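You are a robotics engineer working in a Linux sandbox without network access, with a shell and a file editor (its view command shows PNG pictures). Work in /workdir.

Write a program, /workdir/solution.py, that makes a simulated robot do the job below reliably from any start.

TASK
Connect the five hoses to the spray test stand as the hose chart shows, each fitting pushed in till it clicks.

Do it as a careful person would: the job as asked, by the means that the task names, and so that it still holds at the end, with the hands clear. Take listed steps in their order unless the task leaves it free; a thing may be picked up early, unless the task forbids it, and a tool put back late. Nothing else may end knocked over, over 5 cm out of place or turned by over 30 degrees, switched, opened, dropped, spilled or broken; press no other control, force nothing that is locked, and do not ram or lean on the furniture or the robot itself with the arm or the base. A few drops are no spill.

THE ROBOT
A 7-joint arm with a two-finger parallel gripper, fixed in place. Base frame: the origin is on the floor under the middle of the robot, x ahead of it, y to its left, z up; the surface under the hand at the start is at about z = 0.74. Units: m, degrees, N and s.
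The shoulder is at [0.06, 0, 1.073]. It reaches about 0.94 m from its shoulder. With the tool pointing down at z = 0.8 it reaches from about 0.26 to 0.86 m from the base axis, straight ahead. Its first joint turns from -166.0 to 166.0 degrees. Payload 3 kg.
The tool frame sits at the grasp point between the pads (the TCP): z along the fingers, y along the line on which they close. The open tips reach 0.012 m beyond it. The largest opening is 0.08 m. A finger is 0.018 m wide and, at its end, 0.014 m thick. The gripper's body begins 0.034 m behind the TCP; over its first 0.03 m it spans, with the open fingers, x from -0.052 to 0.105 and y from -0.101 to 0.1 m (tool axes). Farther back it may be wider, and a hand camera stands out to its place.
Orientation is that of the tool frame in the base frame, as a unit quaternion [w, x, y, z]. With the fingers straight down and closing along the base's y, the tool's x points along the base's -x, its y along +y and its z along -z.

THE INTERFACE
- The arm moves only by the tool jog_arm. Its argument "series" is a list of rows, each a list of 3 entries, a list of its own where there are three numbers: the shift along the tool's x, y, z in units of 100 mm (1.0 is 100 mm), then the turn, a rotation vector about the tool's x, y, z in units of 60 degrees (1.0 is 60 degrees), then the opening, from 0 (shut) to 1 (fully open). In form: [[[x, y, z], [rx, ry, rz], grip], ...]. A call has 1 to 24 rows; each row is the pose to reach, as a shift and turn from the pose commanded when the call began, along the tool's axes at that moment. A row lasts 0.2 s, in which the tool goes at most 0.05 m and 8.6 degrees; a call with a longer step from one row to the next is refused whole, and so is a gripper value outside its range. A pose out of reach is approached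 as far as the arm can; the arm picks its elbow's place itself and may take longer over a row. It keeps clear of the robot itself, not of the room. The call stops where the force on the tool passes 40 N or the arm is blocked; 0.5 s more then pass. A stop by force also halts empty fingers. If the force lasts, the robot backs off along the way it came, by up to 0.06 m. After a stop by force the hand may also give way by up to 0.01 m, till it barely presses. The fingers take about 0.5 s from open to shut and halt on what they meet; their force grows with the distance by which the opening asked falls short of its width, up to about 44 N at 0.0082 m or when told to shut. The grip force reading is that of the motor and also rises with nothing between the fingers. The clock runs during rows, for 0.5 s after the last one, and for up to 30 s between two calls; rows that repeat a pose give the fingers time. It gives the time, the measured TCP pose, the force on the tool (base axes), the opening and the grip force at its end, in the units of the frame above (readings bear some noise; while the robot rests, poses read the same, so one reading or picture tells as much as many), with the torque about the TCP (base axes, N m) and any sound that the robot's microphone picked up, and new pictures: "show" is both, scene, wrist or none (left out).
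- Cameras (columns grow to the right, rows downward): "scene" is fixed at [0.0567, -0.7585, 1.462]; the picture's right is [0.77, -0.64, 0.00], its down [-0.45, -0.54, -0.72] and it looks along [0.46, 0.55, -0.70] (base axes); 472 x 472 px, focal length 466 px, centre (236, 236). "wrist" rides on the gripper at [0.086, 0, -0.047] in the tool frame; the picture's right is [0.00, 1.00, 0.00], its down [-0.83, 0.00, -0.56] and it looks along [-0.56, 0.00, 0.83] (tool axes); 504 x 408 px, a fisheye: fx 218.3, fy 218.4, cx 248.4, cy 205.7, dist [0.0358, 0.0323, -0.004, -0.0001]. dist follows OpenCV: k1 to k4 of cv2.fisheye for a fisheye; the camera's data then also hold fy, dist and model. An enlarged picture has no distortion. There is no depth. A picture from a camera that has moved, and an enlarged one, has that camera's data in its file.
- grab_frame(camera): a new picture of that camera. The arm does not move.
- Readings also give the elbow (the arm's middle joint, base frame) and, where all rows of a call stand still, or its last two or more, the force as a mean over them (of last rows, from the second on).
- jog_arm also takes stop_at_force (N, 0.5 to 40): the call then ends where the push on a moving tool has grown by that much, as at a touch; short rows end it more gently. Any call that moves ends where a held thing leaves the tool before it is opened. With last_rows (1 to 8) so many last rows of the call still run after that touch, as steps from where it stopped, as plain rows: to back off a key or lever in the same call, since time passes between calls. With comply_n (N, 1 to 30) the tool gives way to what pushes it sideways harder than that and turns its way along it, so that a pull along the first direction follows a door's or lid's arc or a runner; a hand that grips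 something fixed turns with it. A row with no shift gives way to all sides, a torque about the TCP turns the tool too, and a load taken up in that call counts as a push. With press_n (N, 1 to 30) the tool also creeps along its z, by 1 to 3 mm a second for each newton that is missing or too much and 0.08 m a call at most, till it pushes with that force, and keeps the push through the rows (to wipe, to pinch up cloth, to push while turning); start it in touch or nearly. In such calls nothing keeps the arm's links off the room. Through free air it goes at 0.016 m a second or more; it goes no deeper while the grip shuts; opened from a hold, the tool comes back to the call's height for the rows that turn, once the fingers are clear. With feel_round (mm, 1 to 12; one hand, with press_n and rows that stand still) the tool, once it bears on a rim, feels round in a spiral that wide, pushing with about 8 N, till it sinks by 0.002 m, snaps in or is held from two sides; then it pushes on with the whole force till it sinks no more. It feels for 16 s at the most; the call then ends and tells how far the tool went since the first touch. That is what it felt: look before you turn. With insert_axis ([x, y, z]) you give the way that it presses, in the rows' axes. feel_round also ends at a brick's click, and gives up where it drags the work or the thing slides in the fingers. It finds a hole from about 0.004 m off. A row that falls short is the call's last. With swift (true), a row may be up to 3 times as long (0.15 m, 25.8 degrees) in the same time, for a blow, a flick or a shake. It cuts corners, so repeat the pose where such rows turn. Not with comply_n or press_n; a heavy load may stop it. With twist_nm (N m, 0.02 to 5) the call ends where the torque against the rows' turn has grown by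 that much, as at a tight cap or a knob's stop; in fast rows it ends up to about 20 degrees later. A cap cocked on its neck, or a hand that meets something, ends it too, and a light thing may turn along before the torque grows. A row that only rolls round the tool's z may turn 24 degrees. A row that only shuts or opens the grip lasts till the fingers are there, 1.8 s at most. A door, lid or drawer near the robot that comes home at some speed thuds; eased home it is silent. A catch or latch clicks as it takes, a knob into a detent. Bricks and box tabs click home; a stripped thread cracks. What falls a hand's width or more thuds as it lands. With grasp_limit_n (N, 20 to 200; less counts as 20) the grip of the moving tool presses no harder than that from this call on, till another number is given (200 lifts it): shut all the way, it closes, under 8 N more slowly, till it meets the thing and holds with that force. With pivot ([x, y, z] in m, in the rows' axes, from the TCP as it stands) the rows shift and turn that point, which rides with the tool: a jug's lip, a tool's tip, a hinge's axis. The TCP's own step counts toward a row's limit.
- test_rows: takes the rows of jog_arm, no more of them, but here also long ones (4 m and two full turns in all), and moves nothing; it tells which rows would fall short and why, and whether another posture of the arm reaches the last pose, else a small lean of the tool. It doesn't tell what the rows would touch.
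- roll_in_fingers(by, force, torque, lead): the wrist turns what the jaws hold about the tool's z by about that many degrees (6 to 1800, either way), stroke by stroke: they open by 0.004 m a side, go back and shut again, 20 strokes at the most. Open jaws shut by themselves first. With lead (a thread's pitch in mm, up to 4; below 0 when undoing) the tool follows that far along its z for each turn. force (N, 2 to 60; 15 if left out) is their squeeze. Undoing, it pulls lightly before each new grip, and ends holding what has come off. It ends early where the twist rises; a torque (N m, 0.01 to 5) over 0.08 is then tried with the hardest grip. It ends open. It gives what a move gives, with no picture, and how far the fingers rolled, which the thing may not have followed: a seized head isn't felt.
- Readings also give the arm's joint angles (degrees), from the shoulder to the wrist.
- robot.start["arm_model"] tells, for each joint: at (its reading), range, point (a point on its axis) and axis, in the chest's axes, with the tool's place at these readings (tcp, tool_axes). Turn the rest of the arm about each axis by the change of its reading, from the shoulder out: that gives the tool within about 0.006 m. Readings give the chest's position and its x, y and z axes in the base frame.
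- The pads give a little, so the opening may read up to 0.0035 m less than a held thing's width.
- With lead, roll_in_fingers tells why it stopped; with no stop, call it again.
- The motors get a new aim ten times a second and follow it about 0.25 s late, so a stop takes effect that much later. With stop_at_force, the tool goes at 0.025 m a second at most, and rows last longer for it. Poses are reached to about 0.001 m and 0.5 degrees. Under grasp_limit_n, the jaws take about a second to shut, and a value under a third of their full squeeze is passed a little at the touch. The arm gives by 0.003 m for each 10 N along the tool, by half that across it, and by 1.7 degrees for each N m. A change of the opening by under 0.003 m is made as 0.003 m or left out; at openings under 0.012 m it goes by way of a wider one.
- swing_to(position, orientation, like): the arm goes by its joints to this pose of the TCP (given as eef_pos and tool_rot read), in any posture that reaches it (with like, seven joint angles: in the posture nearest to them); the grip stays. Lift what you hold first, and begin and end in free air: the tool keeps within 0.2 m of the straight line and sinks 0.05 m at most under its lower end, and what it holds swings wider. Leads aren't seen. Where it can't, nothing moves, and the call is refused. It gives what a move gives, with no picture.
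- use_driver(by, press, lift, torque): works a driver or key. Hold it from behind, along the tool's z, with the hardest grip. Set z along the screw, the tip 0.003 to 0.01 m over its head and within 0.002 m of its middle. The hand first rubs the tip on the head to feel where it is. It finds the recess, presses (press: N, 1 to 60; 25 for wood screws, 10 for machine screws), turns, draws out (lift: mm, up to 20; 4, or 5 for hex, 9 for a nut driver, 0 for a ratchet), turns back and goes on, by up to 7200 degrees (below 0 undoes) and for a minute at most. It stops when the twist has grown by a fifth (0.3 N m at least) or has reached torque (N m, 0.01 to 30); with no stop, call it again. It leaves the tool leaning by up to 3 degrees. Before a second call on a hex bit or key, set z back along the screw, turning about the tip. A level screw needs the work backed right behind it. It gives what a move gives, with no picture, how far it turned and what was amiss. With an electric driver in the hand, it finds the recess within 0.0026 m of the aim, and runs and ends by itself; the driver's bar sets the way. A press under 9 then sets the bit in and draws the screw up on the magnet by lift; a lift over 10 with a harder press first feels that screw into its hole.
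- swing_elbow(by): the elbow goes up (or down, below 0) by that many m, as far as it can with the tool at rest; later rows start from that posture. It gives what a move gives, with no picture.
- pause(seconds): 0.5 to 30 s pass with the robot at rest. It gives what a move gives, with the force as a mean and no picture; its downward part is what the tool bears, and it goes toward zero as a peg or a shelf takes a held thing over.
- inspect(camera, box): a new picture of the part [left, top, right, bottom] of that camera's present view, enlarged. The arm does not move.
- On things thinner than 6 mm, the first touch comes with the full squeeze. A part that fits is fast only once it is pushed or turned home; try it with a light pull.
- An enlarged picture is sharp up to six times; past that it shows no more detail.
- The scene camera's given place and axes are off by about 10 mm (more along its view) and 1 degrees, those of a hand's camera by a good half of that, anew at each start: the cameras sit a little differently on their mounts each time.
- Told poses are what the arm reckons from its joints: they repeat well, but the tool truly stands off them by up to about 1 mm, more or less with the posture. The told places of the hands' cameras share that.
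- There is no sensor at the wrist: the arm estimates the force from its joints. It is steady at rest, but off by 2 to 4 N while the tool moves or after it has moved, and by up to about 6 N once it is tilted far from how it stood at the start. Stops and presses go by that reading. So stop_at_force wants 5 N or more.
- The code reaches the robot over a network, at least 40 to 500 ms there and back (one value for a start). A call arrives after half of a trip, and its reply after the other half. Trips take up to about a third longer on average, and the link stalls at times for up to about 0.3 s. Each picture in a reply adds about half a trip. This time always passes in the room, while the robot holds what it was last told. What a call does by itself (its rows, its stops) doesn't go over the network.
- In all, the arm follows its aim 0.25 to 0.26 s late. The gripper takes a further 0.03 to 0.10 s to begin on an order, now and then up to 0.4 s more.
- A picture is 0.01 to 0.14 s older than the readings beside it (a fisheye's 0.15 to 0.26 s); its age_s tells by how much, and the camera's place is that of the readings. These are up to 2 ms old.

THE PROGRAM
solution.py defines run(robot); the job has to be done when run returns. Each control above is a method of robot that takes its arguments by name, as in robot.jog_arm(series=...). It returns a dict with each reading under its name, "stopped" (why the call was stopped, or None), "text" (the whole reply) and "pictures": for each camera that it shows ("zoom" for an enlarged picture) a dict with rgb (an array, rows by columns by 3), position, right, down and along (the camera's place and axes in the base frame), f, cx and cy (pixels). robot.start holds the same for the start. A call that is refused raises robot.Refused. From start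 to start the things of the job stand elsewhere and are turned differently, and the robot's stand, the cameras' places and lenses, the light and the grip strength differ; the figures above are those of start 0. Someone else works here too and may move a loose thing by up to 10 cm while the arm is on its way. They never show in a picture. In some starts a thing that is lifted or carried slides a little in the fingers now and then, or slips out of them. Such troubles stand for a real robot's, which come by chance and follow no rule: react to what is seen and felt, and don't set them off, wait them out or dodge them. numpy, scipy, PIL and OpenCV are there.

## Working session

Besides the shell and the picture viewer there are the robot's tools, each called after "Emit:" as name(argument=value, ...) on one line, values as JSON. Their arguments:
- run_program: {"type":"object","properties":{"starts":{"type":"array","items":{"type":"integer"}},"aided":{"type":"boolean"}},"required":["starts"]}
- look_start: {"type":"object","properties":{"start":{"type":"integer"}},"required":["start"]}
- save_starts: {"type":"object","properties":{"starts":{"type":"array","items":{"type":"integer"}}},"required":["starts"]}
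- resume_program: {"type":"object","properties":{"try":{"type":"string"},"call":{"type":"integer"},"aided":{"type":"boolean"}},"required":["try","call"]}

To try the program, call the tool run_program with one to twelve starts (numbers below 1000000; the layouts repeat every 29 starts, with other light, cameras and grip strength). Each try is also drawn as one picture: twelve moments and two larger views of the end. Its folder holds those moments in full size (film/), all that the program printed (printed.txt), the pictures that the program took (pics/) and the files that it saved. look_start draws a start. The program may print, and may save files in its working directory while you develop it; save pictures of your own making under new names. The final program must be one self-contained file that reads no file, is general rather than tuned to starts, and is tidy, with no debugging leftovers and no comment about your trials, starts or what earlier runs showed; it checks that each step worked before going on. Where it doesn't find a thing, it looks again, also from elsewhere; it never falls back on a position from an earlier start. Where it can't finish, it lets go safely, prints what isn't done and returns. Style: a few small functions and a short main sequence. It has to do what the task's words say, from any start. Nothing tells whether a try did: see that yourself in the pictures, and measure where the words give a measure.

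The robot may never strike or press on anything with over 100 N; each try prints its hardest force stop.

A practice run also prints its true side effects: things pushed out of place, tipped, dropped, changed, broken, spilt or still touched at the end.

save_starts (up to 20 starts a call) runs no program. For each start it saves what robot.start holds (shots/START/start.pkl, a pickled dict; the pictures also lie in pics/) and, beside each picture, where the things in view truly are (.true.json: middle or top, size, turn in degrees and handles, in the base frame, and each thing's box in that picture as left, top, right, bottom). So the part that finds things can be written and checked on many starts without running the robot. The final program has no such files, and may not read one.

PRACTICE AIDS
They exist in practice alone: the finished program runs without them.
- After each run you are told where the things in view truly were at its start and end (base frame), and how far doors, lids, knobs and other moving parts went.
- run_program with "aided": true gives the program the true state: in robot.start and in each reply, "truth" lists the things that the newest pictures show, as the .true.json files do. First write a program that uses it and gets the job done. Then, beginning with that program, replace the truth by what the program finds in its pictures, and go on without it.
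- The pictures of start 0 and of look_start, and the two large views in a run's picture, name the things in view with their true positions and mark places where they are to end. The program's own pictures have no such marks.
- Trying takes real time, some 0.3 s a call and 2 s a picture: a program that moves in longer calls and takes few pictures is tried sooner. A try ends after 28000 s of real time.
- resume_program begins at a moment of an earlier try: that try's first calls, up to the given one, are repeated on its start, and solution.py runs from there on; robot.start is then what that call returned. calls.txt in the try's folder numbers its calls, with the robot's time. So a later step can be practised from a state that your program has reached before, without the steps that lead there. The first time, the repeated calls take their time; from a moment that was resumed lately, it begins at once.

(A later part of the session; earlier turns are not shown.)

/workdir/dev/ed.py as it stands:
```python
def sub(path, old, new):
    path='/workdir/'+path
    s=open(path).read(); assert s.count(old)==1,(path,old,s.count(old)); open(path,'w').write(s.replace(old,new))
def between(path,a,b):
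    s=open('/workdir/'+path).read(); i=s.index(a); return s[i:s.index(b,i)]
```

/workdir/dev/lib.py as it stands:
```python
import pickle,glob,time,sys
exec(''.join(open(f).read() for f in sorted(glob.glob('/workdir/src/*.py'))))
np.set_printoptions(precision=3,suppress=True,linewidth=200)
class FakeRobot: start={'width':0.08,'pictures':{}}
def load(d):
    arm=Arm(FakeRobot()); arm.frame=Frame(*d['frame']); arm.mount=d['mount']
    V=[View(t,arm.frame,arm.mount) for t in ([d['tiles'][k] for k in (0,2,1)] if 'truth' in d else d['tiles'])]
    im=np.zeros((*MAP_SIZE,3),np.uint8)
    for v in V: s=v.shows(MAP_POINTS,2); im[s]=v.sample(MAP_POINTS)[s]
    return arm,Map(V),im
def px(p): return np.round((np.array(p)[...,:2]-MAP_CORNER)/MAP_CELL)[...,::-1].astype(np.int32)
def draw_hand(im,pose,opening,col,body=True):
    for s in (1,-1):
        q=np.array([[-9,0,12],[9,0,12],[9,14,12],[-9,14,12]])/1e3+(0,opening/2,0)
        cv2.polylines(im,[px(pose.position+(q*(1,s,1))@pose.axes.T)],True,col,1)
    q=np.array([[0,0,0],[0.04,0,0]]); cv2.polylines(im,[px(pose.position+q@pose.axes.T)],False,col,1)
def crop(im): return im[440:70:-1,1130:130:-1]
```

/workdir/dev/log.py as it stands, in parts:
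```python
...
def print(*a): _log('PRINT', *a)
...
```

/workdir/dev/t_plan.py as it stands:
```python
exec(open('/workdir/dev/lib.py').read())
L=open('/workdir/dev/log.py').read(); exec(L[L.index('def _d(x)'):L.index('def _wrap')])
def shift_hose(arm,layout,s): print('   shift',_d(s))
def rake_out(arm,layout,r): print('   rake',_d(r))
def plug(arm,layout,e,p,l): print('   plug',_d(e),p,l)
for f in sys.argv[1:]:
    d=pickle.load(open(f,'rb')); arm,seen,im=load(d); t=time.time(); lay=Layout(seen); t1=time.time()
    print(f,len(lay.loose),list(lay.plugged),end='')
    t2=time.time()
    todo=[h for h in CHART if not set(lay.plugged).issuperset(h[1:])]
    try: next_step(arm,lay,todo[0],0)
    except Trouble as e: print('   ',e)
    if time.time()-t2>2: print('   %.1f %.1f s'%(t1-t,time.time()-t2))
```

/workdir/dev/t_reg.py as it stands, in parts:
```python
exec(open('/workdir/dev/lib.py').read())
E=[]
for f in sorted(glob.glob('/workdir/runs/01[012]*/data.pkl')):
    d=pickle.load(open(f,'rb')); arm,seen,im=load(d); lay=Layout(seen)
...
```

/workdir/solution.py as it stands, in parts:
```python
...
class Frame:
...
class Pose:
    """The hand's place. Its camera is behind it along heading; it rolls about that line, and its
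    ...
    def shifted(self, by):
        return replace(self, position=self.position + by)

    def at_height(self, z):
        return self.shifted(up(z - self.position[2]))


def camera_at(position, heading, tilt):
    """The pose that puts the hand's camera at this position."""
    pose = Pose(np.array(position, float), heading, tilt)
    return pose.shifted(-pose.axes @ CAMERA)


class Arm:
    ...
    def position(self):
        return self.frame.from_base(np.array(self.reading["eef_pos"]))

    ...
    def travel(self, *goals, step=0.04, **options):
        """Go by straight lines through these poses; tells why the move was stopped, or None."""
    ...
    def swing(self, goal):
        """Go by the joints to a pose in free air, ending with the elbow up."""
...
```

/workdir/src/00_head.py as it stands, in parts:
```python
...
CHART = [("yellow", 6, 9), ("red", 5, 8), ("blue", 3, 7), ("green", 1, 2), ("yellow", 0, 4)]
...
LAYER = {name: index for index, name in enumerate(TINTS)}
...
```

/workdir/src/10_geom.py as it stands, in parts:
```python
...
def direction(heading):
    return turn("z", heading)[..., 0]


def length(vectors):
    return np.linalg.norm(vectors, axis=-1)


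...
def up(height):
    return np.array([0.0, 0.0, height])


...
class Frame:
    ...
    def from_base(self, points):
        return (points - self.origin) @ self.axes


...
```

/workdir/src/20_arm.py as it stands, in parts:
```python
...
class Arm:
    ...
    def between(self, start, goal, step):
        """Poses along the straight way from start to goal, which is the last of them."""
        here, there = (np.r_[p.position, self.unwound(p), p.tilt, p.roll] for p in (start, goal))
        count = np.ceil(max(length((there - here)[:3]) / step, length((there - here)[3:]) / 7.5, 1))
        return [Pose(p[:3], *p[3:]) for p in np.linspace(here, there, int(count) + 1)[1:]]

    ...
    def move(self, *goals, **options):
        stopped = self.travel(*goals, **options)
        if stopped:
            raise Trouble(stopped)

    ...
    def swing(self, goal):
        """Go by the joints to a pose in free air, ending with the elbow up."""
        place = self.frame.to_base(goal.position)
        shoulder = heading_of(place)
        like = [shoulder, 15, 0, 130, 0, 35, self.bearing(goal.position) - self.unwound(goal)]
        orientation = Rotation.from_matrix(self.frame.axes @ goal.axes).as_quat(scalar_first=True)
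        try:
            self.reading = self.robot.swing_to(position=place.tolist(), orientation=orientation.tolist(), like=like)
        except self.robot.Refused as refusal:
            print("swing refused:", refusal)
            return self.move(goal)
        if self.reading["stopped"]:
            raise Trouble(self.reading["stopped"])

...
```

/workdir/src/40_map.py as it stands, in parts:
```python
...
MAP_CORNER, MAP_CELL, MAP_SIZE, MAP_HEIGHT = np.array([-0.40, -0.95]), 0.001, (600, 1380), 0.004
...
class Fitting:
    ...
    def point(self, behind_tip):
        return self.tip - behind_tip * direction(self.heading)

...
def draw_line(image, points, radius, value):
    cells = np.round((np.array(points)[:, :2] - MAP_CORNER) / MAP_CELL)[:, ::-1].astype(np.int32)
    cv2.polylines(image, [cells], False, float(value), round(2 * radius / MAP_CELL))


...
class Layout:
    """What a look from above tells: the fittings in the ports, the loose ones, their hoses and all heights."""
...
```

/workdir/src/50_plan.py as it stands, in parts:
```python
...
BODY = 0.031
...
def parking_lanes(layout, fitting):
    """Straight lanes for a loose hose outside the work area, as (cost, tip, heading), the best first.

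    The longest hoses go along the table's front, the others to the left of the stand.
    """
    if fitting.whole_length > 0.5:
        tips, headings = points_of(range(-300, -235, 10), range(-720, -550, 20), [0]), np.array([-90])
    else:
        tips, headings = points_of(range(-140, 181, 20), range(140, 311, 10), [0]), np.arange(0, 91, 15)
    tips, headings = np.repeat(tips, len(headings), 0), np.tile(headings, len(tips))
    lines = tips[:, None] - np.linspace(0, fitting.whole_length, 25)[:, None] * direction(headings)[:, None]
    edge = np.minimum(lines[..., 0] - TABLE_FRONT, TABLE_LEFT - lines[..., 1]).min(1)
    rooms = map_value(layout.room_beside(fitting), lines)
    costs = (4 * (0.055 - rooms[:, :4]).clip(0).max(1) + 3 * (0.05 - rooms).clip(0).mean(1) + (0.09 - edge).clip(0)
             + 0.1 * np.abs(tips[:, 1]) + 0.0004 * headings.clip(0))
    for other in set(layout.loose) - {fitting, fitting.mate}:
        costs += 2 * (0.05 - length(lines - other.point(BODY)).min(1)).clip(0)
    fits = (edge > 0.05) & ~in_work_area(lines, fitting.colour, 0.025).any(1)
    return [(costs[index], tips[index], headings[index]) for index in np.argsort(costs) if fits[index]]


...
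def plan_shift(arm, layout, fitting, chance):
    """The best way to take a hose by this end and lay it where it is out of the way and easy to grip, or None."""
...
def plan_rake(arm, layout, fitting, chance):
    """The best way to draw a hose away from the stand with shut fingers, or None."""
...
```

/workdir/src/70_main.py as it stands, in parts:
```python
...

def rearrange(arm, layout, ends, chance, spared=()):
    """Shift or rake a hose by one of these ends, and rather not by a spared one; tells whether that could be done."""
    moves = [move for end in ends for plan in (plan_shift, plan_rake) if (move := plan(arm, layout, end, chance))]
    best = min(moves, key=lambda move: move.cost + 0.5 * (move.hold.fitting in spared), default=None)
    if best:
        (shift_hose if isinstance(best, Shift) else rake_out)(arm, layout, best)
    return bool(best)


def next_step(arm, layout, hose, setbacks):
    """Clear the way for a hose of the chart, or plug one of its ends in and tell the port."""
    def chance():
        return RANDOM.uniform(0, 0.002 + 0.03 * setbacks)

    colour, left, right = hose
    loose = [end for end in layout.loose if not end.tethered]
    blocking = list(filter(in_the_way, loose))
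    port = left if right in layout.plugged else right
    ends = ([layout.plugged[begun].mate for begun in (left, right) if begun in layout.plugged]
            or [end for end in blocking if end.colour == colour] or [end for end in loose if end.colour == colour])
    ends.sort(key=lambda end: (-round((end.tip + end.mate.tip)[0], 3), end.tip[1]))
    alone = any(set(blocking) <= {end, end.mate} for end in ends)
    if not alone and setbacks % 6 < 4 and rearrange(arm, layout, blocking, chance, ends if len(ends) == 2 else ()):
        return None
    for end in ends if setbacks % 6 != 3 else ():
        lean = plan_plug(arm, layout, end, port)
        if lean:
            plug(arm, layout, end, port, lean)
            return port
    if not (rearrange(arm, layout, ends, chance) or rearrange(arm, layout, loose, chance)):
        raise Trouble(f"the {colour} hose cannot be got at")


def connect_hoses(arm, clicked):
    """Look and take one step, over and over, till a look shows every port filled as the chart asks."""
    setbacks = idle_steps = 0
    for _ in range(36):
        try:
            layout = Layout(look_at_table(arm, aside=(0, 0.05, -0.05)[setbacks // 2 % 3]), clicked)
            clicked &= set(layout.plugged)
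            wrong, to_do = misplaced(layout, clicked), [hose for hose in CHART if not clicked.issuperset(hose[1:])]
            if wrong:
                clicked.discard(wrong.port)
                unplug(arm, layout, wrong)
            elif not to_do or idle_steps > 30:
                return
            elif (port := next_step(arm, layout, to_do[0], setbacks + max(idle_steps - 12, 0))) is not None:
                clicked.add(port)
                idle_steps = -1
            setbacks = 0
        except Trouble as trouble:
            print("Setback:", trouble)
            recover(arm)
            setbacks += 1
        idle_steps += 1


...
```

View /workdir/tmp/a.png

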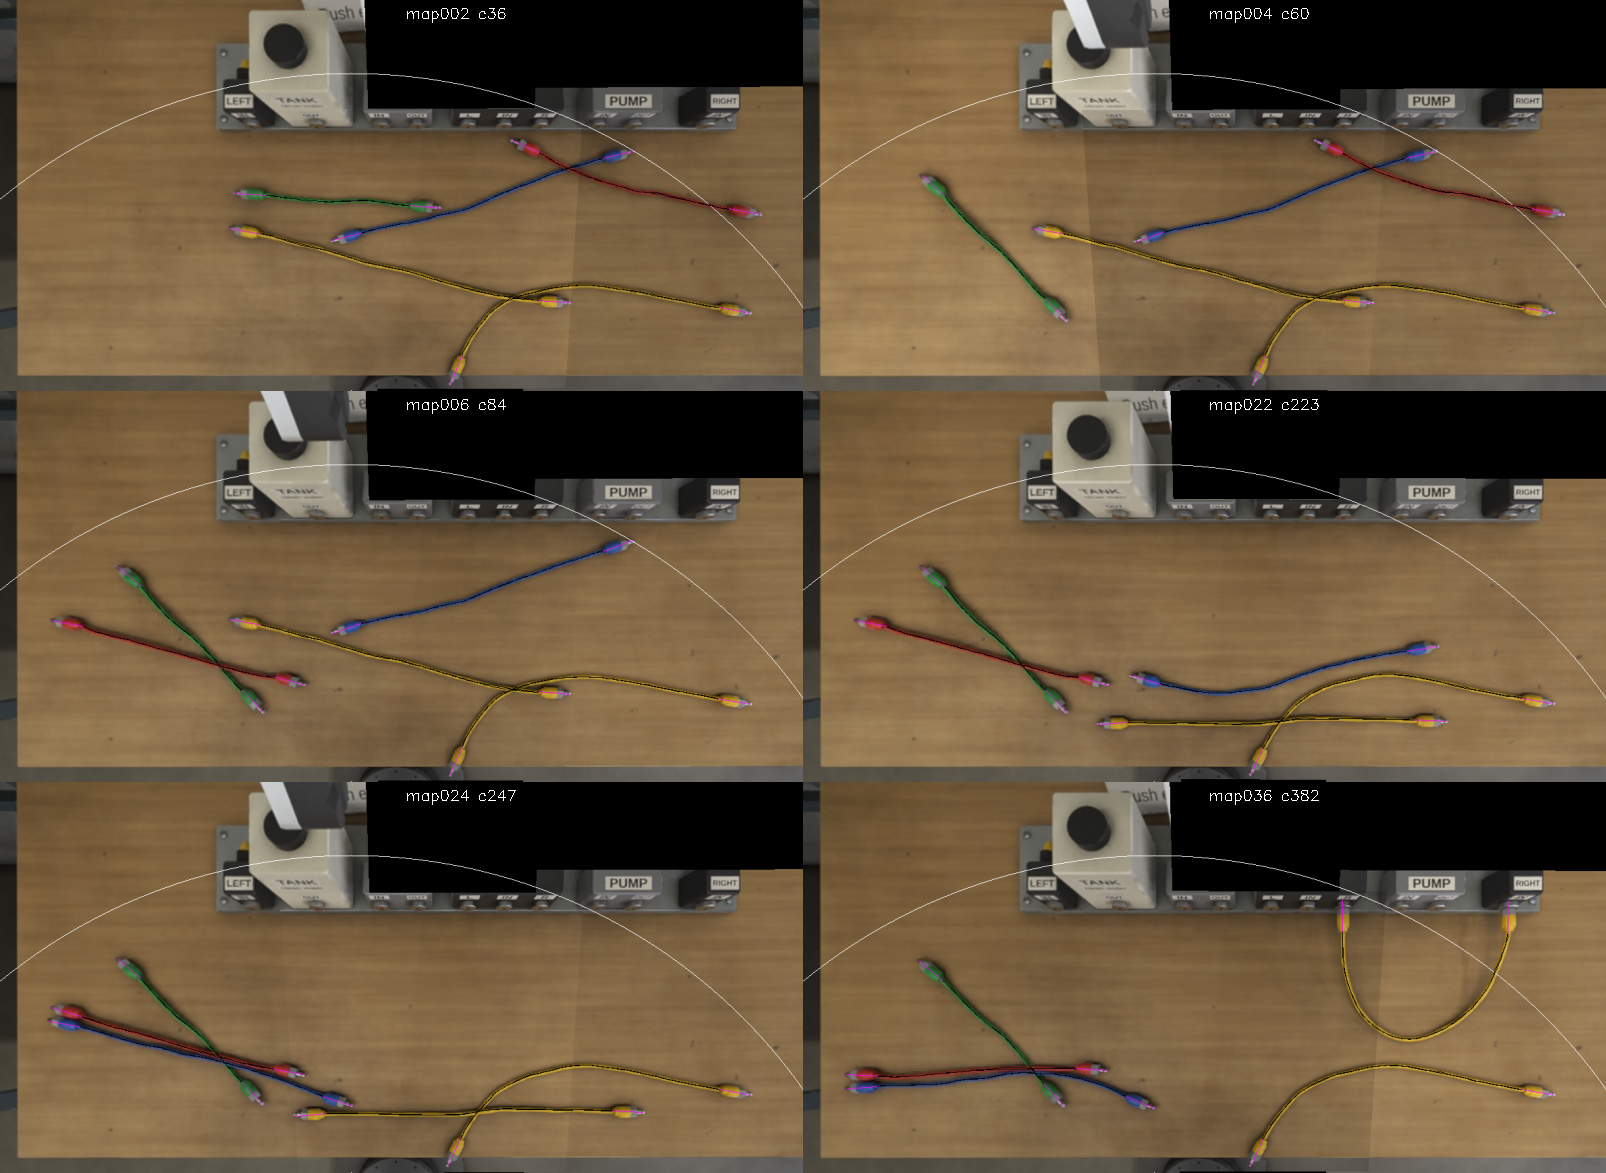

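```bash
cd /workdir; cat dev/e9.py; cat runs/024_start77/printed.txt | cut -c1-250 | head -60; grep -h "survey" runs/02[23]*/log.txt | cut -c1-80; grep -c "swing refused" runs/02[23]*/log.txt
```

```text
def run(robot):
    import pickle
    arm = Arm(robot); arm.frame = Frame(np.array([-0.1303, 0.7294, 0.74]), 90.01)
    print(robot.start['joint angles'], robot.start['elbow'], arm.pose)
    goal = Pose(np.array([-0.1687, 0.262, 0.17]), 0, 25)
    over = camera_at((-0.16, -0.25, 0.52), 0, -25)
    def sw(goal, like):
        q = Rotation.from_matrix(arm.frame.axes @ goal.axes).as_quat(scalar_first=True)
        try:
            k = dict(like=like) if like else {}
            arm.reading = robot.swing_to(position=arm.frame.to_base(goal.position).tolist(), orientation=q.tolist(), **k)
            print('ok', like, arm.reading['joint angles'], arm.reading['elbow'], arm.reading['clock']); return True
        except robot.Refused as e:
            print('refused', like, e)
    for g in (goal, Pose(np.array([-0.12, 0.256, 0.17]), 0, 0), Pose(np.array([-0.075, 0.273, 0.17]), 58, 0)):
        for like in ([125, 15, 0, 130, 0, 35, 35 - g.heading], None):
            if sw(g, like): arm.swing(over); print('   over', arm.reading['joint angles'])
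        mid = arm.between(arm.pose, g, 0.4)
        print(len(mid)); mid = mid[len(mid) // 2]
        arm.swing(mid); print('mid', arm.reading['joint angles']); arm.swing(g); print('goal', arm.reading['joint angles']); arm.swing(over); print('   over', arm.reading['joint angles'])
[86.2, 44.5, -2.0, 32.7, -1.4, 127.4, -6.3] [0.0809, 0.2801, 1.2402] Pose(position=array([-0.10184365, -0.25008223,  0.441     ]), heading=np.float64(0.08653581387906666), tilt=np.float64(-24.749980870499712), roll=np.float64(-0.06179662575571047))
refused [125, 15, 0, 130, 0, 35, 35] it found no way there; nothing moved
ok None [98.4, 41.1, 38.4, 97.4, -62.7, 43.8, 81.0] [-0.028, 0.2459, 1.269] 54.4
   over [87.5, 46.8, -6.6, 28.8, 1.9, 129.4, -7.3]
7
mid [115.5, 15.4, -3.9, 105.8, -0.4, 55.6, 21.8]
swing refused: it found no way there; nothing moved
goal [106.2, 37.4, 28.1, 98.4, -54.8, 39.1, 77.4]
   over [82.6, 46.7, 8.0, 29.0, -7.7, 129.4, -4.0]
refused [125, 15, 0, 130, 0, 35, 35] it found no way there; nothing moved
ok None [105.2, 52.8, 32.6, 69.1, -28.0, 65.8, 48.7] [-0.0597, 0.2718, 1.2091] 70.9
   over [82.0, 46.6, 10.0, 29.2, -9.3, 129.3, -3.6]
4
swing refused: it found no way there; nothing moved
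mid [103.7, 34.8, 17.2, 82.9, -7.1, 69.3, 31.0]
swing refused: it found no way there; nothing moved
goal [108.4, 51.7, 27.4, 68.6, -23.3, 65.2, 46.8]
   over [83.1, 45.2, 6.6, 31.9, -6.6, 128.1, -4.1]
refused [125, 15, 0, 130, 0, 35, -23] it found no way there; nothing moved
ok None [109.6, 74.8, 52.0, 33.6, -50.2, 83.9, -12.4] [-0.108, 0.278, 1.1071] 84.9
   over [85.0, 47.2, 1.5, 28.0, -3.6, 129.7, -5.4]
9
mid [108.0, 33.7, 3.4, 74.3, -4.0, 82.8, -10.3]
swing refused: it found no way there; nothing moved
goal [111.7, 69.7, 37.5, 38.1, -35.7, 79.4, -13.7]
   over [86.2, 47.0, -2.6, 28.3, -0.5, 129.6, -6.3]
  29    34 survey [0.5798 0.0298 0.7405] -0.01 [ 0.0005 -0.0021 -0.0115 -0.0082 
  29    38 survey [-0.0296  0.68    0.7408] 90.00 [ 0.0021 -0.0086 -0.004   0.00
  29    36 survey [ 0.5791 -0.0691  0.7402] 0.13 [-0.0031  0.0002 -0.0223 -0.002
  29    34 survey [0.6295 0.0808 0.7404] -0.02 [-0.0027  0.0047  0.0034 -0.005  
  29    32 survey [0.6296 0.0803 0.7403] 0.02 [ 0.0025 -0.0037  0.0048 -0.0029  
  29    42 survey [-0.0298  0.6294  0.7405] 89.98 [-0.001  -0.0015 -0.0006  0.00
  29    36 survey [ 0.5793 -0.0197  0.7404] 0.01 [-0.0015  0.0007 -0.0003  0.004
  29    43 survey [-0.0805  0.6798  0.7405] 89.99 [-0.0065  0.0036 -0.0068 -0.00
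  29    39 survey [0.6299 0.1292 0.7407] -0.04 [-0.0028 -0.0007  0.0058 -0.0055 
  29    32 survey [0.5799 0.0795 0.7404] -0.03 [ 0.0002  0.0055  0.0035 -0.006  
  29    43 survey [0.5797 0.08   0.7405] -0.02 [ 0.0023  0.0066  0.0082 -0.0073 
  29    37 survey [0.579  0.0809 0.7396] 0.05 [-0.008   0.0061  0.0028  0.0044 -
  29    42 survey [-0.1307  0.7285  0.7404] 90.05 [0.0014 0.0019 0.0083 0.0074 0
  29    43 survey [0.5796 0.0787 0.7406] -0.12 [ 0.0011  0.0017 -0.001   0.0013 
  29    40 survey [0.5797 0.13   0.74  ] 0.04 [-0.0007  0.0031 -0.0054  0.0068  
  29    33 survey [ 0.5801 -0.0203  0.7408] -0.06 [-0.0011  0.0083 -0.      0.00
  29    43 survey [0.6297 0.0797 0.7401] -0.03 [ 0.0009 -0.0041 -0.0066  0.0074 
  29    43 survey [-0.0809  0.6788  0.7397] 90.05 [-0.0105  0.0058  0.0045 -0.00
  29    48 survey [0.5795 0.0798 0.7404] 0.00 [-0.005   0.0037  0.0035  0.0043  
  29    44 survey [-0.1303  0.7294  0.74  ] 90.01 [-0.0037 -0.0005  0.0001  0.00
runs/022_start34/log.txt:0
runs/022_start37/log.txt:2
runs/022_start39/log.txt:0
runs/022_start40/log.txt:0
runs/022_start44/log.txt:0
runs/022_start49/log.txt:2
runs/022_start51/log.txt:0
runs/022_start54/log.txt:2
runs/023_start59/log.txt:0
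runs/023_start60/log.txt:0
runs/023_start61/log.txt:0
runs/023_start62/log.txt:0
runs/023_start64/log.txt:2
runs/023_start65/log.txt:0
runs/023_start67/log.txt:0
runs/023_start70/log.txt:0
runs/023_start71/log.txt:0
runs/023_start75/log.txt:1
runs/023_start76/log.txt:0
runs/023_start77/log.txt:6
```

```bash
cd /workdir; sed -n 330,345p runs/023_start77/calls.txt | cut -c1-400; python - <<'E'
import pickle
d=pickle.load(open('/workdir/shots/0/start.pkl','rb'))
print(d['arm_model'])
print(d['text'][:1500])
E
```

```text
330 548.0 s inspect
331 548.4 s inspect
332 548.8 s inspect
333 555.8 s jog_arm
334 557.2 s jog_arm
335 560.4 s swing_to
336 561.4 s jog_arm
337 561.6 s inspect
338 562.0 s inspect
339 562.5 s inspect
340 569.3 s jog_arm
341 572.4 s swing_to
342 573.4 s jog_arm
343 573.6 s inspect
344 574.1 s inspect
345 574.5 s inspect
{'at': [12.11, -32.52, 0.09, 154.36, 0.03, 58.25, 12.14], 'range': [[-164.0, 164.0], [-99.0, 99.0], [-164.0, 164.0], [6.0, 174.0], [-164.0, 164.0], [-33.0, 179.0], [-209.0, 119.0]], 'point': [[0.06, 0.0, 0.0], [0.06, 0.0, 0.0], [-0.1061, -0.0356, 0.2665], [-0.0381, -0.0209, 0.3108], [0.3233, 0.057, 0.1783], [0.3233, 0.057, 0.1783], [0.4092, 0.0755, 0.0711]], 'axis': [[0.0, 0.0, 1.0], [-0.2099, 0.9777, 0.0], [-0.5256, -0.1128, 0.8432], [-0.2112, 0.9775, -0.0008], [0.8304, 0.1789, -0.5276], [-0.2109, 0.9775, -0.0004], [-0.0016, -0.0007, -1.0]], 'slides': [False, False, False, False, False, False, False], 'tcp': [0.409, 0.0754, -0.0289], 'tool_axes': [[-1.0, -0.0006, 0.0016], [-0.0006, 1.0, -0.0007], [-0.0016, -0.0007, -1.0]]}
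clock: 0.0
eef_pos: [0.4091, 0.0753, 1.0441]
tool_rot: [-0.001, 0.0, 1.0, 0.0]
force: [0.0, 0.0, 0.0]
moment: [0.0, 0.0, 0.0]
width: 0.08
grasp_force: 0.0
joint angles: [12.1, -32.5, 0.1, 154.4, 0.0, 58.3, 12.1]
elbow: [-0.038, -0.0211, 1.384]
chest position: [0.0001, -0.0001, 1.0731]
chest axes: [[1.0, 0.0, 0.0], [0.0, 1.0, 0.0], [0.0, 0.0, 1.0]]
```

```bash
cd /workdir; cat > dev/e10.py <<'E'

def run(robot):
    arm = Arm(robot); arm.frame = Frame(np.array([-0.1303, 0.7294, 0.74]), 90.01)
    over = camera_at((-0.16, -0.25, 0.52), 0, -25)
    arm.swing(over)
    for x, y, h, t in ((-0.30, 0.28, 90, 0), (-0.24, 0.28, 90, 0), (-0.30, 0.15, 90, 0), (-0.30, 0.28, 90, 22), (-0.30, 0.28, -90, 0), (-0.18, 0.28, 75, 0)):
        g = Pose(np.array([x, y, 0.17]), h, t)
        try:
            arm.swing(g); print(x, y, h, t, 'over', arm.reading['joint angles'], arm.position.round(3))
            print('   down', arm.travel(g.at_height(0.04)), arm.reading['joint angles'], arm.position.round(3))
            print('   hang', arm.travel(g.at_height(0.17), g.shifted((0, -0.42, 0.25))), arm.reading['joint angles'], arm.position.round(3))
            print('   lay', arm.travel(g.at_height(0.05), step=0.025), arm.reading['joint angles'], arm.position.round(3))
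            arm.travel(g)
        except Trouble as e:
            print(x, y, h, t, 'trouble', e, arm.reading['joint angles'], arm.position.round(3), arm.reading['text'][:300])
        arm.swing(over)
E
cat src/*.py dev/e10.py > solution.py
```

```text
(no output)
```

Emit:
resume_program(try="023_start77", call=36)

```text
start 77: the program ran to its end; ended at 170 s after 39 calls; force stops 0; side effects: none; picture: runs/025_start77/film.png
truly, at the start (base frame, m): green hose middle [-0.019, 0.631, 0.744]; green hose fitting middle [-0.149, 0.641, 0.748], turned -52.0 degrees; green hose fitting middle [0.111, 0.622, 0.748], turned -34.0 degrees; blue hose middle [0.195, 0.634, 0.743]; blue hose fitting middle [-0.008, 0.577, 0.748], turned -65.0 degrees; blue hose fitting middle [0.395, 0.698, 0.748], turned -65.0 degrees; red hose middle [0.416, 0.652, 0.746]; red hose fitting middle [0.256, 0.71, 0.748], turned -27.0 degrees; red hose fitting middle [0.581, 0.614, 0.748], turned -87.0 degrees; yellow hose middle [0.071, 0.529, 0.745]; yellow hose fitting middle [-0.158, 0.586, 0.748], turned -104.0 degrees; yellow hose fitting middle [0.301, 0.482, 0.748], turned -4.0 degrees; yellow hose middle [0.339, 0.479, 0.743]; yellow hose fitting middle [0.155, 0.38, 0.748], turned -23.0 degrees; yellow hose fitting middle [0.567, 0.469, 0.748], turned -99.0 degrees
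truly, at the end (base frame, m): green hose middle [-0.019, 0.631, 0.744]; green hose fitting middle [-0.149, 0.641, 0.748], turned -52.0 degrees; green hose fitting middle [0.111, 0.622, 0.748], turned -34.0 degrees; blue hose middle [0.195, 0.634, 0.743]; blue hose fitting middle [-0.008, 0.577, 0.748], turned -65.0 degrees; blue hose fitting middle [0.395, 0.698, 0.748], turned -65.0 degrees; red hose middle [0.416, 0.652, 0.746]; red hose fitting middle [0.256, 0.71, 0.748], turned -27.0 degrees; red hose fitting middle [0.581, 0.614, 0.748], turned -87.0 degrees; yellow hose middle [0.071, 0.529, 0.745]; yellow hose fitting middle [-0.158, 0.586, 0.748], turned -104.0 degrees; yellow hose fitting middle [0.301, 0.482, 0.748], turned -4.0 degrees; yellow hose middle [0.339, 0.479, 0.743]; yellow hose fitting middle [0.155, 0.38, 0.748], turned -23.0 degrees; yellow hose fitting middle [0.567, 0.469, 0.748], turned -99.0 degrees
swing refused: it found no way there; nothing moved
-0.3 0.28 90 0 over [110.2, 29.5, 29.9, 106.4, -18.6, 49.2, -30.4] [-0.3    0.28   0.172]
   down None [106.4, 47.2, 32.9, 104.0, -38.0, 40.1, -19.3] [-0.301  0.281  0.039]
   hang None [-11.3, 47.2, 126.6, 126.9, -36.4, 86.6, -51.4] [-0.301 -0.139  0.422]
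   lay None [96.8, 52.1, 44.6, 102.9, -49.9, 47.1, -13.0] [-0.3    0.28   0.049]
swing refused: it found no way there; nothing moved
-0.24 0.28 90 0 over [105.4, 37.9, 33.9, 95.7, -25.2, 54.2, -31.7] [-0.242  0.279  0.169]
   down None [107.3, 52.0, 30.7, 93.1, -34.8, 44.8, -26.1] [-0.24  0.28  0.04]
   hang None [60.3, -15.0, 31.9, 119.3, 8.3, 73.6, -90.8] [-0.24  -0.141  0.42 ]
   lay None [106.7, 50.8, 31.4, 93.8, -34.3, 45.4, -26.6] [-0.241  0.28   0.05 ]
swing refused: it found no way there; nothing moved
-0.3 0.15 90 0 over [111.3, 13.7, 17.1, 127.8, -6.7, 39.4, -46.9] [-0.302  0.149  0.169]
   down None [110.5, 31.4, 16.1, 125.6, -20.2, 25.4, -37.4] [-0.3   0.15  0.04]
   hang None [-22.7, 51.5, 123.3, 125.3, -40.4, 89.4, -65.9] [-0.298 -0.272  0.417]
   lay None [76.2, 44.9, 49.7, 122.2, -56.6, 40.3, -14.7] [-0.3    0.149  0.048]
swing refused: it found no way there; nothing moved
-0.3 0.28 90 22 over [107.3, 25.0, 29.5, 120.2, 9.3, 23.1, -55.3] [-0.302  0.279  0.168]
   down None [106.8, 43.6, 28.2, 116.5, -5.4, 10.2, -49.1] [-0.3   0.28  0.04]
   hang None [-22.0, 47.9, 125.4, 131.4, -17.8, 72.7, -64.2] [-0.301 -0.14   0.421]
   lay None [100.5, 44.9, 33.1, 116.2, -20.9, 12.4, -37.0] [-0.299  0.279  0.049]
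swing refused: it found no way there; nothing moved
-0.3 0.28 -90 0 trouble a pose is out of reach [113.3, 16.7, 17.0, 116.2, -2.0, 46.2, 116.4] [-0.271  0.197  0.213] clock: 145.5
eef_pos: [-0.3276, 0.458, 0.9528]
tool_rot: [-0.033, -0.125, 0.992, -0.004]
force: [1.3, 0.7, -1.8]
moment: [-0.28, 0.11, 0.03]
width: 0.08
grasp_force: 0.2
joint angles: [113.3, 16.7, 17.0, 116.2, -2.0, 46.2, 116.4]
elbow: [-0.0279, 0.143, 1.3531]
out of reach, approached as far as the
swing refused: it found no way there; nothing moved
-0.18 0.28 75 0 over [106.2, 46.2, 32.8, 81.2, -26.9, 60.6, -21.0] [-0.179  0.279  0.169]
   down None [109.2, 57.9, 28.2, 79.9, -31.5, 49.8, -18.1] [-0.181  0.281  0.04 ]
   hang None [60.8, -2.3, 33.8, 107.5, 1.3, 74.4, -70.6] [-0.179 -0.14   0.421]
   lay None [109.0, 56.8, 28.4, 80.6, -31.1, 50.8, -18.5] [-0.183  0.28   0.048]
```

```bash
cd /workdir; cat > tmp/p.py <<'E'
exec(open('/workdir/dev/ed.py').read())
sub('src/20_arm.py', '''        except self.robot.Refused as refusal:
            print("swing refused:", refusal)
            return self.move(goal)''', '''        except self.robot.Refused:
            return self.move(goal)''')
sub('src/20_arm.py', '"""Go by the joints to a pose in free air, ending with the elbow up."""', '"""Go to a pose in free air: by the joints, ending with the elbow up, or else in a straight line."""')
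sub('src/50_plan.py', between('src/50_plan.py', '    The longest hoses go along', '    lines = tips[:, None]'), '''    The longest hoses go along the table's front, the others rather to the left of the stand.
    """
    lanes = list(itertools.product(range(-300, -235, 10), range(-720, -550, 20), [-90]))
    if fitting.whole_length < 0.5:
        lanes += itertools.product(range(-300, 181, 20), range(140, 311, 10), range(0, 91, 15))
    tips, headings = np.array(lanes) * (0.001, 0.001, 0), np.array(lanes)[:, 2]
''')
sub('src/70_main.py', between('src/70_main.py', 'def rearrange', 'def next_step'), '''def distance_to_hose(fittings, end):
    return min(length(np.vstack([end.hose, end.tip, end.mate.tip]) - f.point(BODY)).min() for f in fittings)


def rearrange(arm, layout, penalties, chance):
    """Shift a hose by one of the ends in penalties, or rake one that cannot be gripped; tells whether that was done."""
    shifts = {end: plan_shift(arm, layout, end, chance) for end in penalties}
    rakes = [plan_rake(arm, layout, end, chance) for end in shifts if not (shifts[end] or shifts.get(end.mate))]
    moves = filter(None, [*shifts.values(), *rakes])
    best = min(moves, key=lambda move: move.cost + penalties[move.hold.fitting], default=None)
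    if best:
        (shift_hose if isinstance(best, Shift) else rake_out)(arm, layout, best)
    return bool(best)


''')
sub('src/70_main.py', '''    if not alone and setbacks % 6 < 4 and rearrange(arm, layout, blocking, chance, ends if len(ends) == 2 else ()):
        return None''', '''    wanted_last = {end: 0.5 * (end in ends and len(ends) == 2) for end in blocking}
    if not alone and setbacks % 6 < 4 and rearrange(arm, layout, wanted_last, chance):
        return None''')
sub('src/70_main.py', '''    if not (rearrange(arm, layout, ends, chance) or rearrange(arm, layout, loose, chance)):
''', '''    if not (ends and rearrange(arm, layout, {end: 5 * distance_to_hose(ends, end) for end in loose + ends}, chance)):
''')
E
python tmp/p.py; python dev/t_plan.py runs/023_start77/map0{02,04,06,08,14,22,28,30,36}.pkl; grep -n "rake_out" runs/02[23]*/log.txt | grep -v start77 | cut -c1-150
```

```text
runs/023_start77/map002.pkl 10 []   shift green(-108,-261,h-94,f0.94) s69 t0 k0 c0.12 -> P(-198.1,102.4,13.0|75,0,0)
runs/023_start77/map004.pkl 10 []   shift red(-118,-731,h-100,f0.92) s79 t0 k0 c0.18 -> P(-300.0,60.0,13.0|90,0,0)
runs/023_start77/map006.pkl 10 []   shift blue(-160,-102,h109,f0.92) s31 t0 k0 c0.15 -> P(-300.0,189.0,13.0|90,0,0)
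runs/023_start77/map008.pkl 10 []   shift blue(-120,-550,h-91,f0.92) s31 t0 k0 c0.15 -> P(-300.0,189.0,13.0|90,0,0)
runs/023_start77/map014.pkl 10 []   shift blue(-179,-552,h-84,f0.92) s31 t0 k0 c0.15 -> P(-300.0,209.0,13.0|90,0,0)
runs/023_start77/map022.pkl 10 []   shift blue(-221,-96,h73,f0.92) s31 t0 k0 c0.26 -> P(-300.0,269.0,13.0|90,0,0)
runs/023_start77/map028.pkl 8 [6, 9]   shift blue(-280,-132,h-108,f0.92) s31 t0F k0 c0.19 -> P(-290.0,-529.0,13.0|90,0,0)
runs/023_start77/map030.pkl 8 [6, 9]   shift blue(-282,-131,h-109,f0.92) s31 t0F k0 c0.18 -> P(-290.0,-529.0,13.0|90,0,0)
runs/023_start77/map036.pkl 8 [6, 9]   shift blue(-283,-131,h-112,f0.92) s31 t0F k0 c0.18 -> P(-290.0,-529.0,13.0|90,0,0)
runs/022_start34/log.txt:9:  84   113 rake_out blue(-59,-534,h-85,f0.94) s159 t0 k0 P(-42.3,-376.6,14.9|0,15,0) P(-115.0,-376.6,14.9|0,15,0)
runs/022_start34/log.txt:13: 124   172 rake_out red(-55,-394,h103,f0.93) s60 t0 k0 P(-25.8,-455.0,14.4|0,10,0) P(-115.0,-455.0,14.4|0,10,0)
runs/022_start37/log.txt:11: 104   164 rake_out yellow(-56,-41,h88,f0.90) s60 t0 k0 P(-42.5,-100.2,15.7|0,25,0) P(-115.0,-100.2,15.7|0,25,0)
runs/022_start40/log.txt:9:  85   119 rake_out green(-49,-12,h94,f0.94) s60 t0 k0 P(-29.4,-70.9,15.7|0,25,0) P(-115.0,-70.9,15.7|0,25,0)
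runs/022_start44/log.txt:11: 104   150 rake_out blue(-41,-443,h-93,f0.93) s60 t0 k0 P(-23.0,-385.3,14.4|0,10,0) P(-115.0,-385.3,14.4|0,10,0)
runs/022_start49/log.txt:7:  60    95 rake_out green(-60,64,h82,f0.91) s60 t0 k0 P(-46.6,7.2,13.0|0,0,0) P(-115.0,7.2,13.0|0,0,0)
runs/022_start49/log.txt:15: 148   255 rake_out red(-34,-629,h-91,f0.92) s60 t0 k0 P(-17.4,-572.3,14.4|0,10,0) P(-115.0,-572.3,14.4|0,10,0)
runs/022_start54/log.txt:11: 105   187 rake_out red(-54,-679,h-91,f0.90) s60 t0 k0 P(-37.8,-622.9,14.9|0,15,0) P(-115.0,-622.9,14.9|0,15,0)
runs/023_start59/log.txt:11: 111   178 rake_out green(-81,-210,h-100,f0.92) s60 t0 k0 P(-53.1,-150.9,14.9|0,15,0) P(-115.0,-150.9,14.9|0,15,0)
runs/023_start60/log.txt:9:  82   111 rake_out red(-53,-685,h-85,f0.89) s60 t0 k0 P(-36.0,-628.9,14.4|0,10,0) P(-115.0,-628.9,14.4|0,10,0)
runs/023_start64/log.txt:11: 107   185 rake_out red(-65,-353,h94,f0.93) s60 t0 k0 P(-45.0,-414.3,14.9|0,15,0) P(-115.0,-414.3,14.9|0,15,0)
runs/023_start67/log.txt:11: 107   181 rake_out green(-50,63,h85,f0.92) s60 t0 k0 P(-33.8,6.5,14.4|0,10,0) P(-115.0,6.5,14.4|0,10,0)
runs/023_start70/log.txt:9:  85   121 rake_out green(-67,12,h88,f0.92) s60 t0 k0 P(-54.0,-45.5,15.7|0,25,0) P(-115.0,-45.5,15.7|0,25,0)
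runs/023_start71/log.txt:9:  87   152 rake_out blue(-47,-589,h-85,f0.91) s60 t0 k0 P(-35.6,-532.2,15.7|0,25,0) P(-115.0,-532.2,15.7|0,25,0)
runs/023_start71/log.txt:13: 126   226 rake_out green(-35,-319,h-85,f0.94) s60 t0 k0 P(-23.9,-260.3,14.4|0,10,0) P(-115.0,-260.3,14.4|0,10,0)
runs/023_start75/log.txt:9:  81   134 rake_out blue(-126,-590,h-99,f0.92) s60 t0 k0 P(-102.4,-533.8,14.9|0,15,0) P(-142.4,-533.8,14.9|0,15,0)
runs/023_start75/log.txt:11:  96   156 rake_out blue(-165,-591,h-100,f0.92) s60 t0 k0 P(-139.0,-534.9,15.7|0,25,0) P(-179.0,-534.9,15.7|0,25,0)
runs/023_start75/log.txt:13: 113   181 rake_out blue(-35,-158,h73,f0.94) s60 t0 k0 P(-30.8,-215.6,15.7|0,25,0) P(-115.0,-215.6,15.7|0,25,0)
runs/023_start75/log.txt:15: 128   206 rake_out blue(-119,-155,h88,f0.91) s60 t0 k0 P(-105.3,-214.5,14.9|0,15,0) P(-145.3,-214.5,14.9|0,15,0)
runs/023_start76/log.txt:11: 110   213 rake_out green(-42,-321,h-94,f0.94) s60 t0 k0 P(-22.5,-261.7,14.9|0,15,0) P(-115.0,-261.7,14.9|0,15,0)
```

```bash
cd /workdir; cat > dev/t_sim.py <<'E'
# offline: play the parking phase on a drawn map, for each first map; montage -> tmp/a.png
exec(open('/workdir/dev/lib.py').read())
import re
from multiprocessing import Pool
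COL={'green':(40,160,40),'blue':(50,70,230),'red':(220,40,40),'yellow':(230,200,40),'grey':(150,150,150)}
class Fake(Map):
    def __init__(s,hoses):
        s.eye=np.array([-0.16,-0.25,50.]); s.layers={n:np.zeros(MAP_SIZE,np.float32) for n in LAYER}
        def put(c,pts,r,flat=False):
            m=np.zeros(MAP_SIZE,np.float32)
            if flat:
                a,b=pts; d=(b-a)/length(b-a); n=np.array([-d[1],d[0],0])*r
                cv2.fillPoly(m,[px(np.array([a+n,b+n,b-n,a-n]))],1.0)
            else: draw_line(m,pts,r,1)
            for n in s.layers: s.layers[n]*=1-m
            s.layers[c]+=m
        for c,a,b,h in hoses:
            put(c,h,0.003)
            for tip,hd in (a,b):
                p=lambda k: tip-k*direction(hd)
                put('grey',(p(0),p(0.013)),0.0027,1); put('grey',(p(0.013),p(0.022)),0.007,1); put(c,(p(0.022),p(0.039)),0.0075,1); put(c,(p(0.039),p(0.046)),0.005,1)
def hoses_of(lay):
    out=[];done=set()
    for f in lay.loose:
        if f not in done: done|={f,f.mate}; out.append((f.colour,(f.tip,f.heading),(f.mate.tip,f.mate.heading),f.hose))
    return out
def picture(seen,arm,name):
    im=np.full((*MAP_SIZE,3),90,np.uint8)
    for c in COL: im[seen.layers[c]>0.5]=COL[c]
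    cv2.rectangle(im,tuple(px((0,0.07)).tolist()),tuple(px((0.12,-0.7)).tolist()),(200,200,200),-1)
    cv2.circle(im,tuple(px(arm.frame.from_base(np.zeros(3))).tolist()),820,(255,255,255),1)
    out=cv2.resize(np.ascontiguousarray(im[:40:-1,1315:150:-1]),None,fx=0.33,fy=0.33,interpolation=cv2.INTER_AREA)
    cv2.putText(out,name,(150,14),0,0.45,(255,255,255),1); return out
def play(f):
    global shift_hose,rake_out,plug
    arm,seen,_=load(pickle.load(open(f,'rb'))); hoses=hoses_of(Layout(seen)); log=[]; pic=None; todo=list(CHART); setbacks=0
    def find(e): return min(range(len(hoses)),key=lambda i:min(length((hoses[i][k][0]-e.tip)[:2]) for k in (1,2)))
    def shift_hose(arm,lay,s):
        e=s.hold.fitting; hoses.pop(find(e)); hd=s.goal.heading+180*s.hold.flipped; d=direction(hd); tip=s.goal.position*(1,1,0)+s.hold.behind*d+up(0.0075)
        L=e.whole_length; hoses.append((e.colour,(tip,hd),(tip-L*d,hd+180),np.array([tip-0.045*d,tip-(L-0.045)*d]))); log.append('s'+e.colour[0]+'%.2f'%s.cost)
    def rake_out(arm,lay,r):
        e=r.hold.fitting; c,a,b,h=hoses.pop(find(e)); d=np.array([r.end.position[0]-r.start.position[0],0,0])
        hoses.append((c,(a[0]+d,a[1]),(b[0]+d,b[1]),h+d)); log.append('RAKE'+c[0])
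    def plug(arm,lay,e,p,l): hoses.pop(find(e)); log.append('P'+e.colour[0]); todo.pop(0)
    for _ in range(16):
        if not todo: break
        seen=Fake(hoses); n=len(todo)
        try: next_step(arm,Layout(seen),todo[0],setbacks); setbacks=0
        except Trouble: log.append('TROUBLE'); setbacks+=1
        if pic is None and len(todo)<n: pic=picture(seen,arm,f.split('/')[-2])
    return f.split('/')[-2],arm.frame.from_base(np.zeros(3))[:2].round(2),' '.join(log),picture(seen,arm,'fail') if pic is None else pic
fs={}
for f in sorted(glob.glob('/workdir/runs/01[012]*/data.pkl'))+sorted(glob.glob('/workdir/runs/02[1-9]*/map002.pkl')):
    fs[int(re.search(r'start(\d+)',f).group(1))%29]=f
res=Pool(4).map(play,[fs[k] for k in sorted(fs)],1)
for r in res: print(*r[:3])
ims=[r[3] for r in res]; ims+=[ims[0]*0]*(-len(ims)%4)
cv2.imwrite('/workdir/tmp/a.png',np.vstack([np.hstack(ims[i:i+4]) for i in range(0,len(ims),4)])[...,::-1])
E
nproc; time OMP_NUM_THREADS=1 python dev/t_sim.py
```

```text
2
021_start29 [-0.58 -0.08] sb0.09 sr0.20 RAKEg sg0.08 Py Pr Pb Pg Py
023_start59 [-0.63 -0.13] sy0.11 sr0.11 sb0.11 RAKEg sg0.10 Py Pr Pb Pg Py
023_start60 [-0.58 -0.08] sg0.05 sb0.07 RAKEr sr0.06 Py Pr Pb Pg Py
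023_start61 [-0.58 -0.08] sg0.05 sy0.09 sr0.25 sb0.28 Py Pr Pb Pg Py
023_start62 [-0.58 -0.08] sb0.06 sr0.09 sg0.32 Py Pr Pb Pg Py
022_start34 [-0.58 -0.03] sg0.09 sy0.09 sy0.19 RAKEb sb0.07 RAKEr sr0.06 Py Pr Pb Pg Py
023_start64 [-0.73 -0.13] sy0.09 sb0.12 sg0.27 RAKEr sr0.17 Py Pr Pb Pg Py
023_start65 [-0.58 -0.08] sb0.22 sr0.27 sg0.37 Py Pr Pb Pg Py
022_start37 [-0.68 -0.03] sg0.25 sb0.32 sr0.36 RAKEy Py Pr Pb Pg Py
023_start67 [-0.58 -0.13] sr0.05 sy0.09 sb0.27 RAKEg sg0.06 Py Pr Pb Pg Py
022_start39 [-0.58  0.07] sr0.05 sb0.07 sg0.06 sy0.09 Py Pr Pb Pg Py
022_start40 [-0.63 -0.08] sy0.09 sr0.30 RAKEg sg0.05 RAKEb sb0.17 Py Pr Pb Pg Py
023_start70 [-0.58  0.02] sr0.07 sb0.07 RAKEg sg0.06 Py Pr Pb Pg Py
023_start71 [-0.63 -0.08] sy0.09 sr0.19 RAKEg sg0.05 sy0.19 RAKEb sb0.15 Py Pr Pb Pg Py
012_start14 [-0.58 -0.03] sr0.05 sg0.05 sb0.08 sy0.10 Py Pr Pb Pg Py
022_start44 [-0.63 -0.08] sg0.05 sy0.09 sr0.05 RAKEb sb0.16 Py Pr Pb Pg Py
021_start16 [-0.58  0.02] sg0.05 sr0.08 sy0.09 RAKEb sb0.08 RAKEy Py Pr Pb Pg Py
023_start75 [-0.68 -0.08] sg0.05 sr0.14 sb0.16 Py Pr Pb Pg Py
023_start76 [-0.58 -0.08] sr0.05 sb0.07 sy0.11 RAKEg sg0.06 Py Pr Pb Pg Py
023_start77 [-0.73 -0.13] sg0.13 sr0.17 sb0.25 Py Pr Pb Pg Py
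022_start49 [-0.63 -0.03] sy0.09 sg0.25 sb0.13 sy0.24 RAKEr sr0.11 Py Pr Pb Pg Py
022_start51 [-0.58  0.02] sg0.09 sr0.18 RAKEb sb0.08 Py Pr Pb Pg Py
011_start24 [-0.58 -0.03] sb0.06 sr0.06 sy0.09 sg0.24 Py Pr Pb Pg Py
022_start54 [-0.68 -0.08] sy0.09 sb0.16 sg0.28 RAKEr sr0.14 Py Pr Pb Pg Py
real	2m16.520s
user	4m25.851s
sys	0m2.134s
```

View /workdir/tmp/a.png

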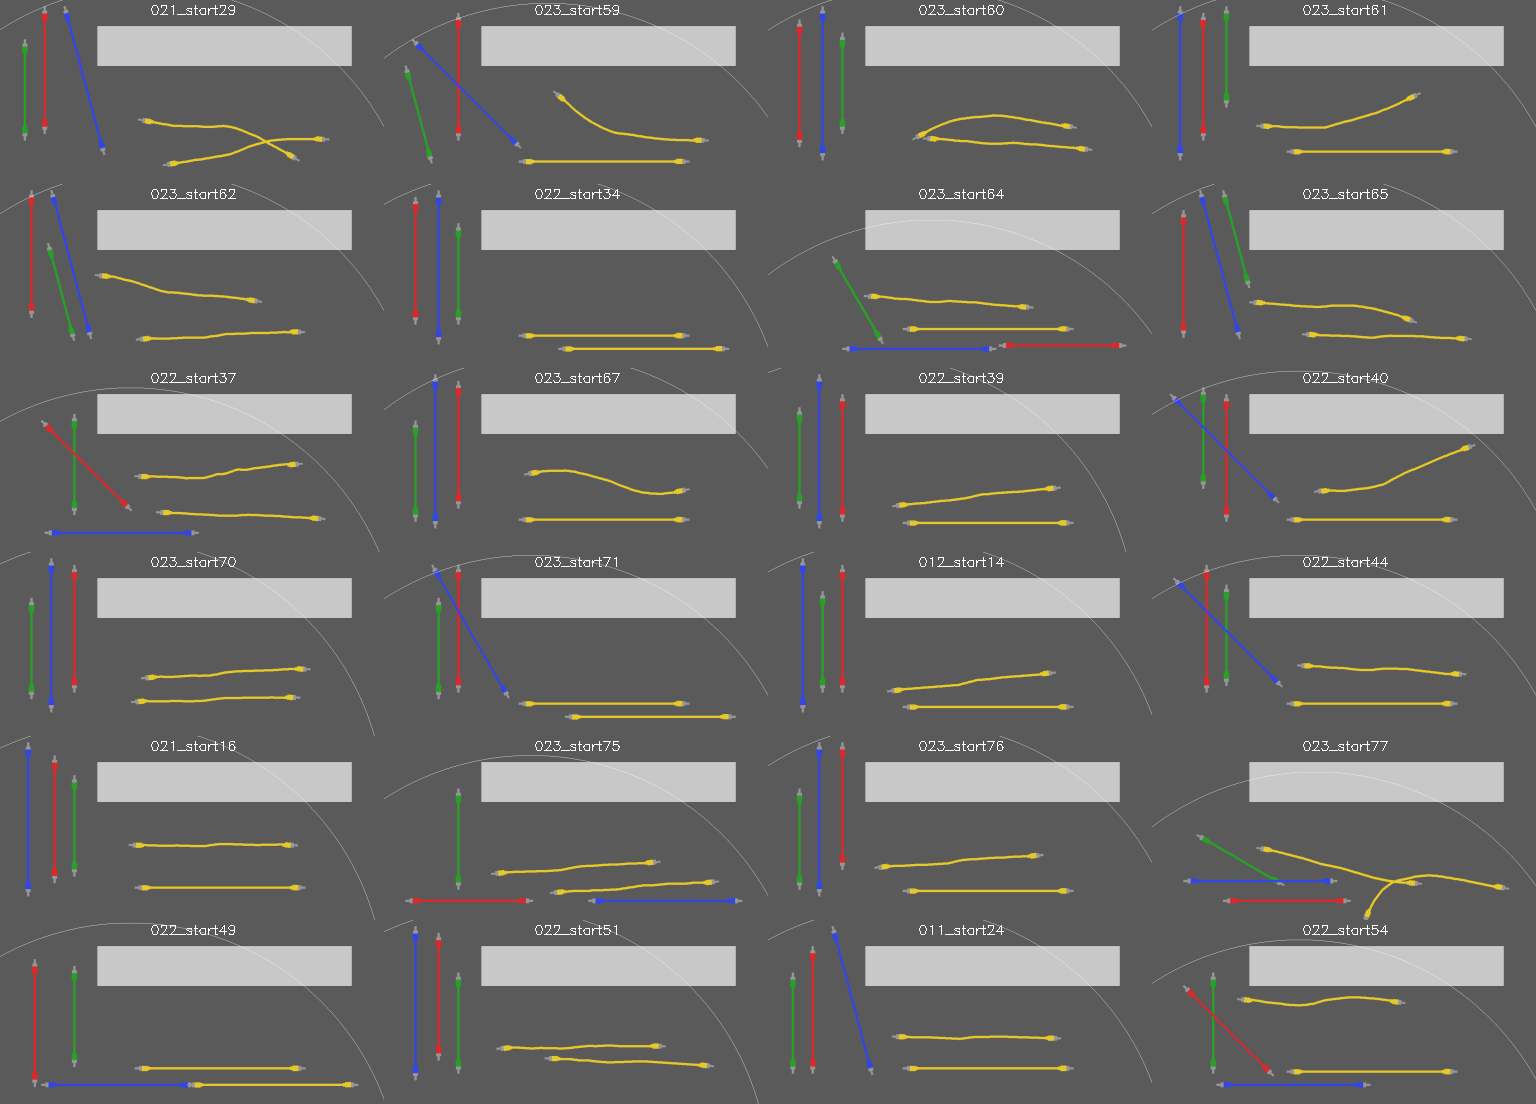

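```bash
cd /workdir; sed -i 's/for _ in range(36):/for _ in range(40):/' src/70_main.py; cat src/*.py dev/log.py > solution.py
```

```text
(no output)
```

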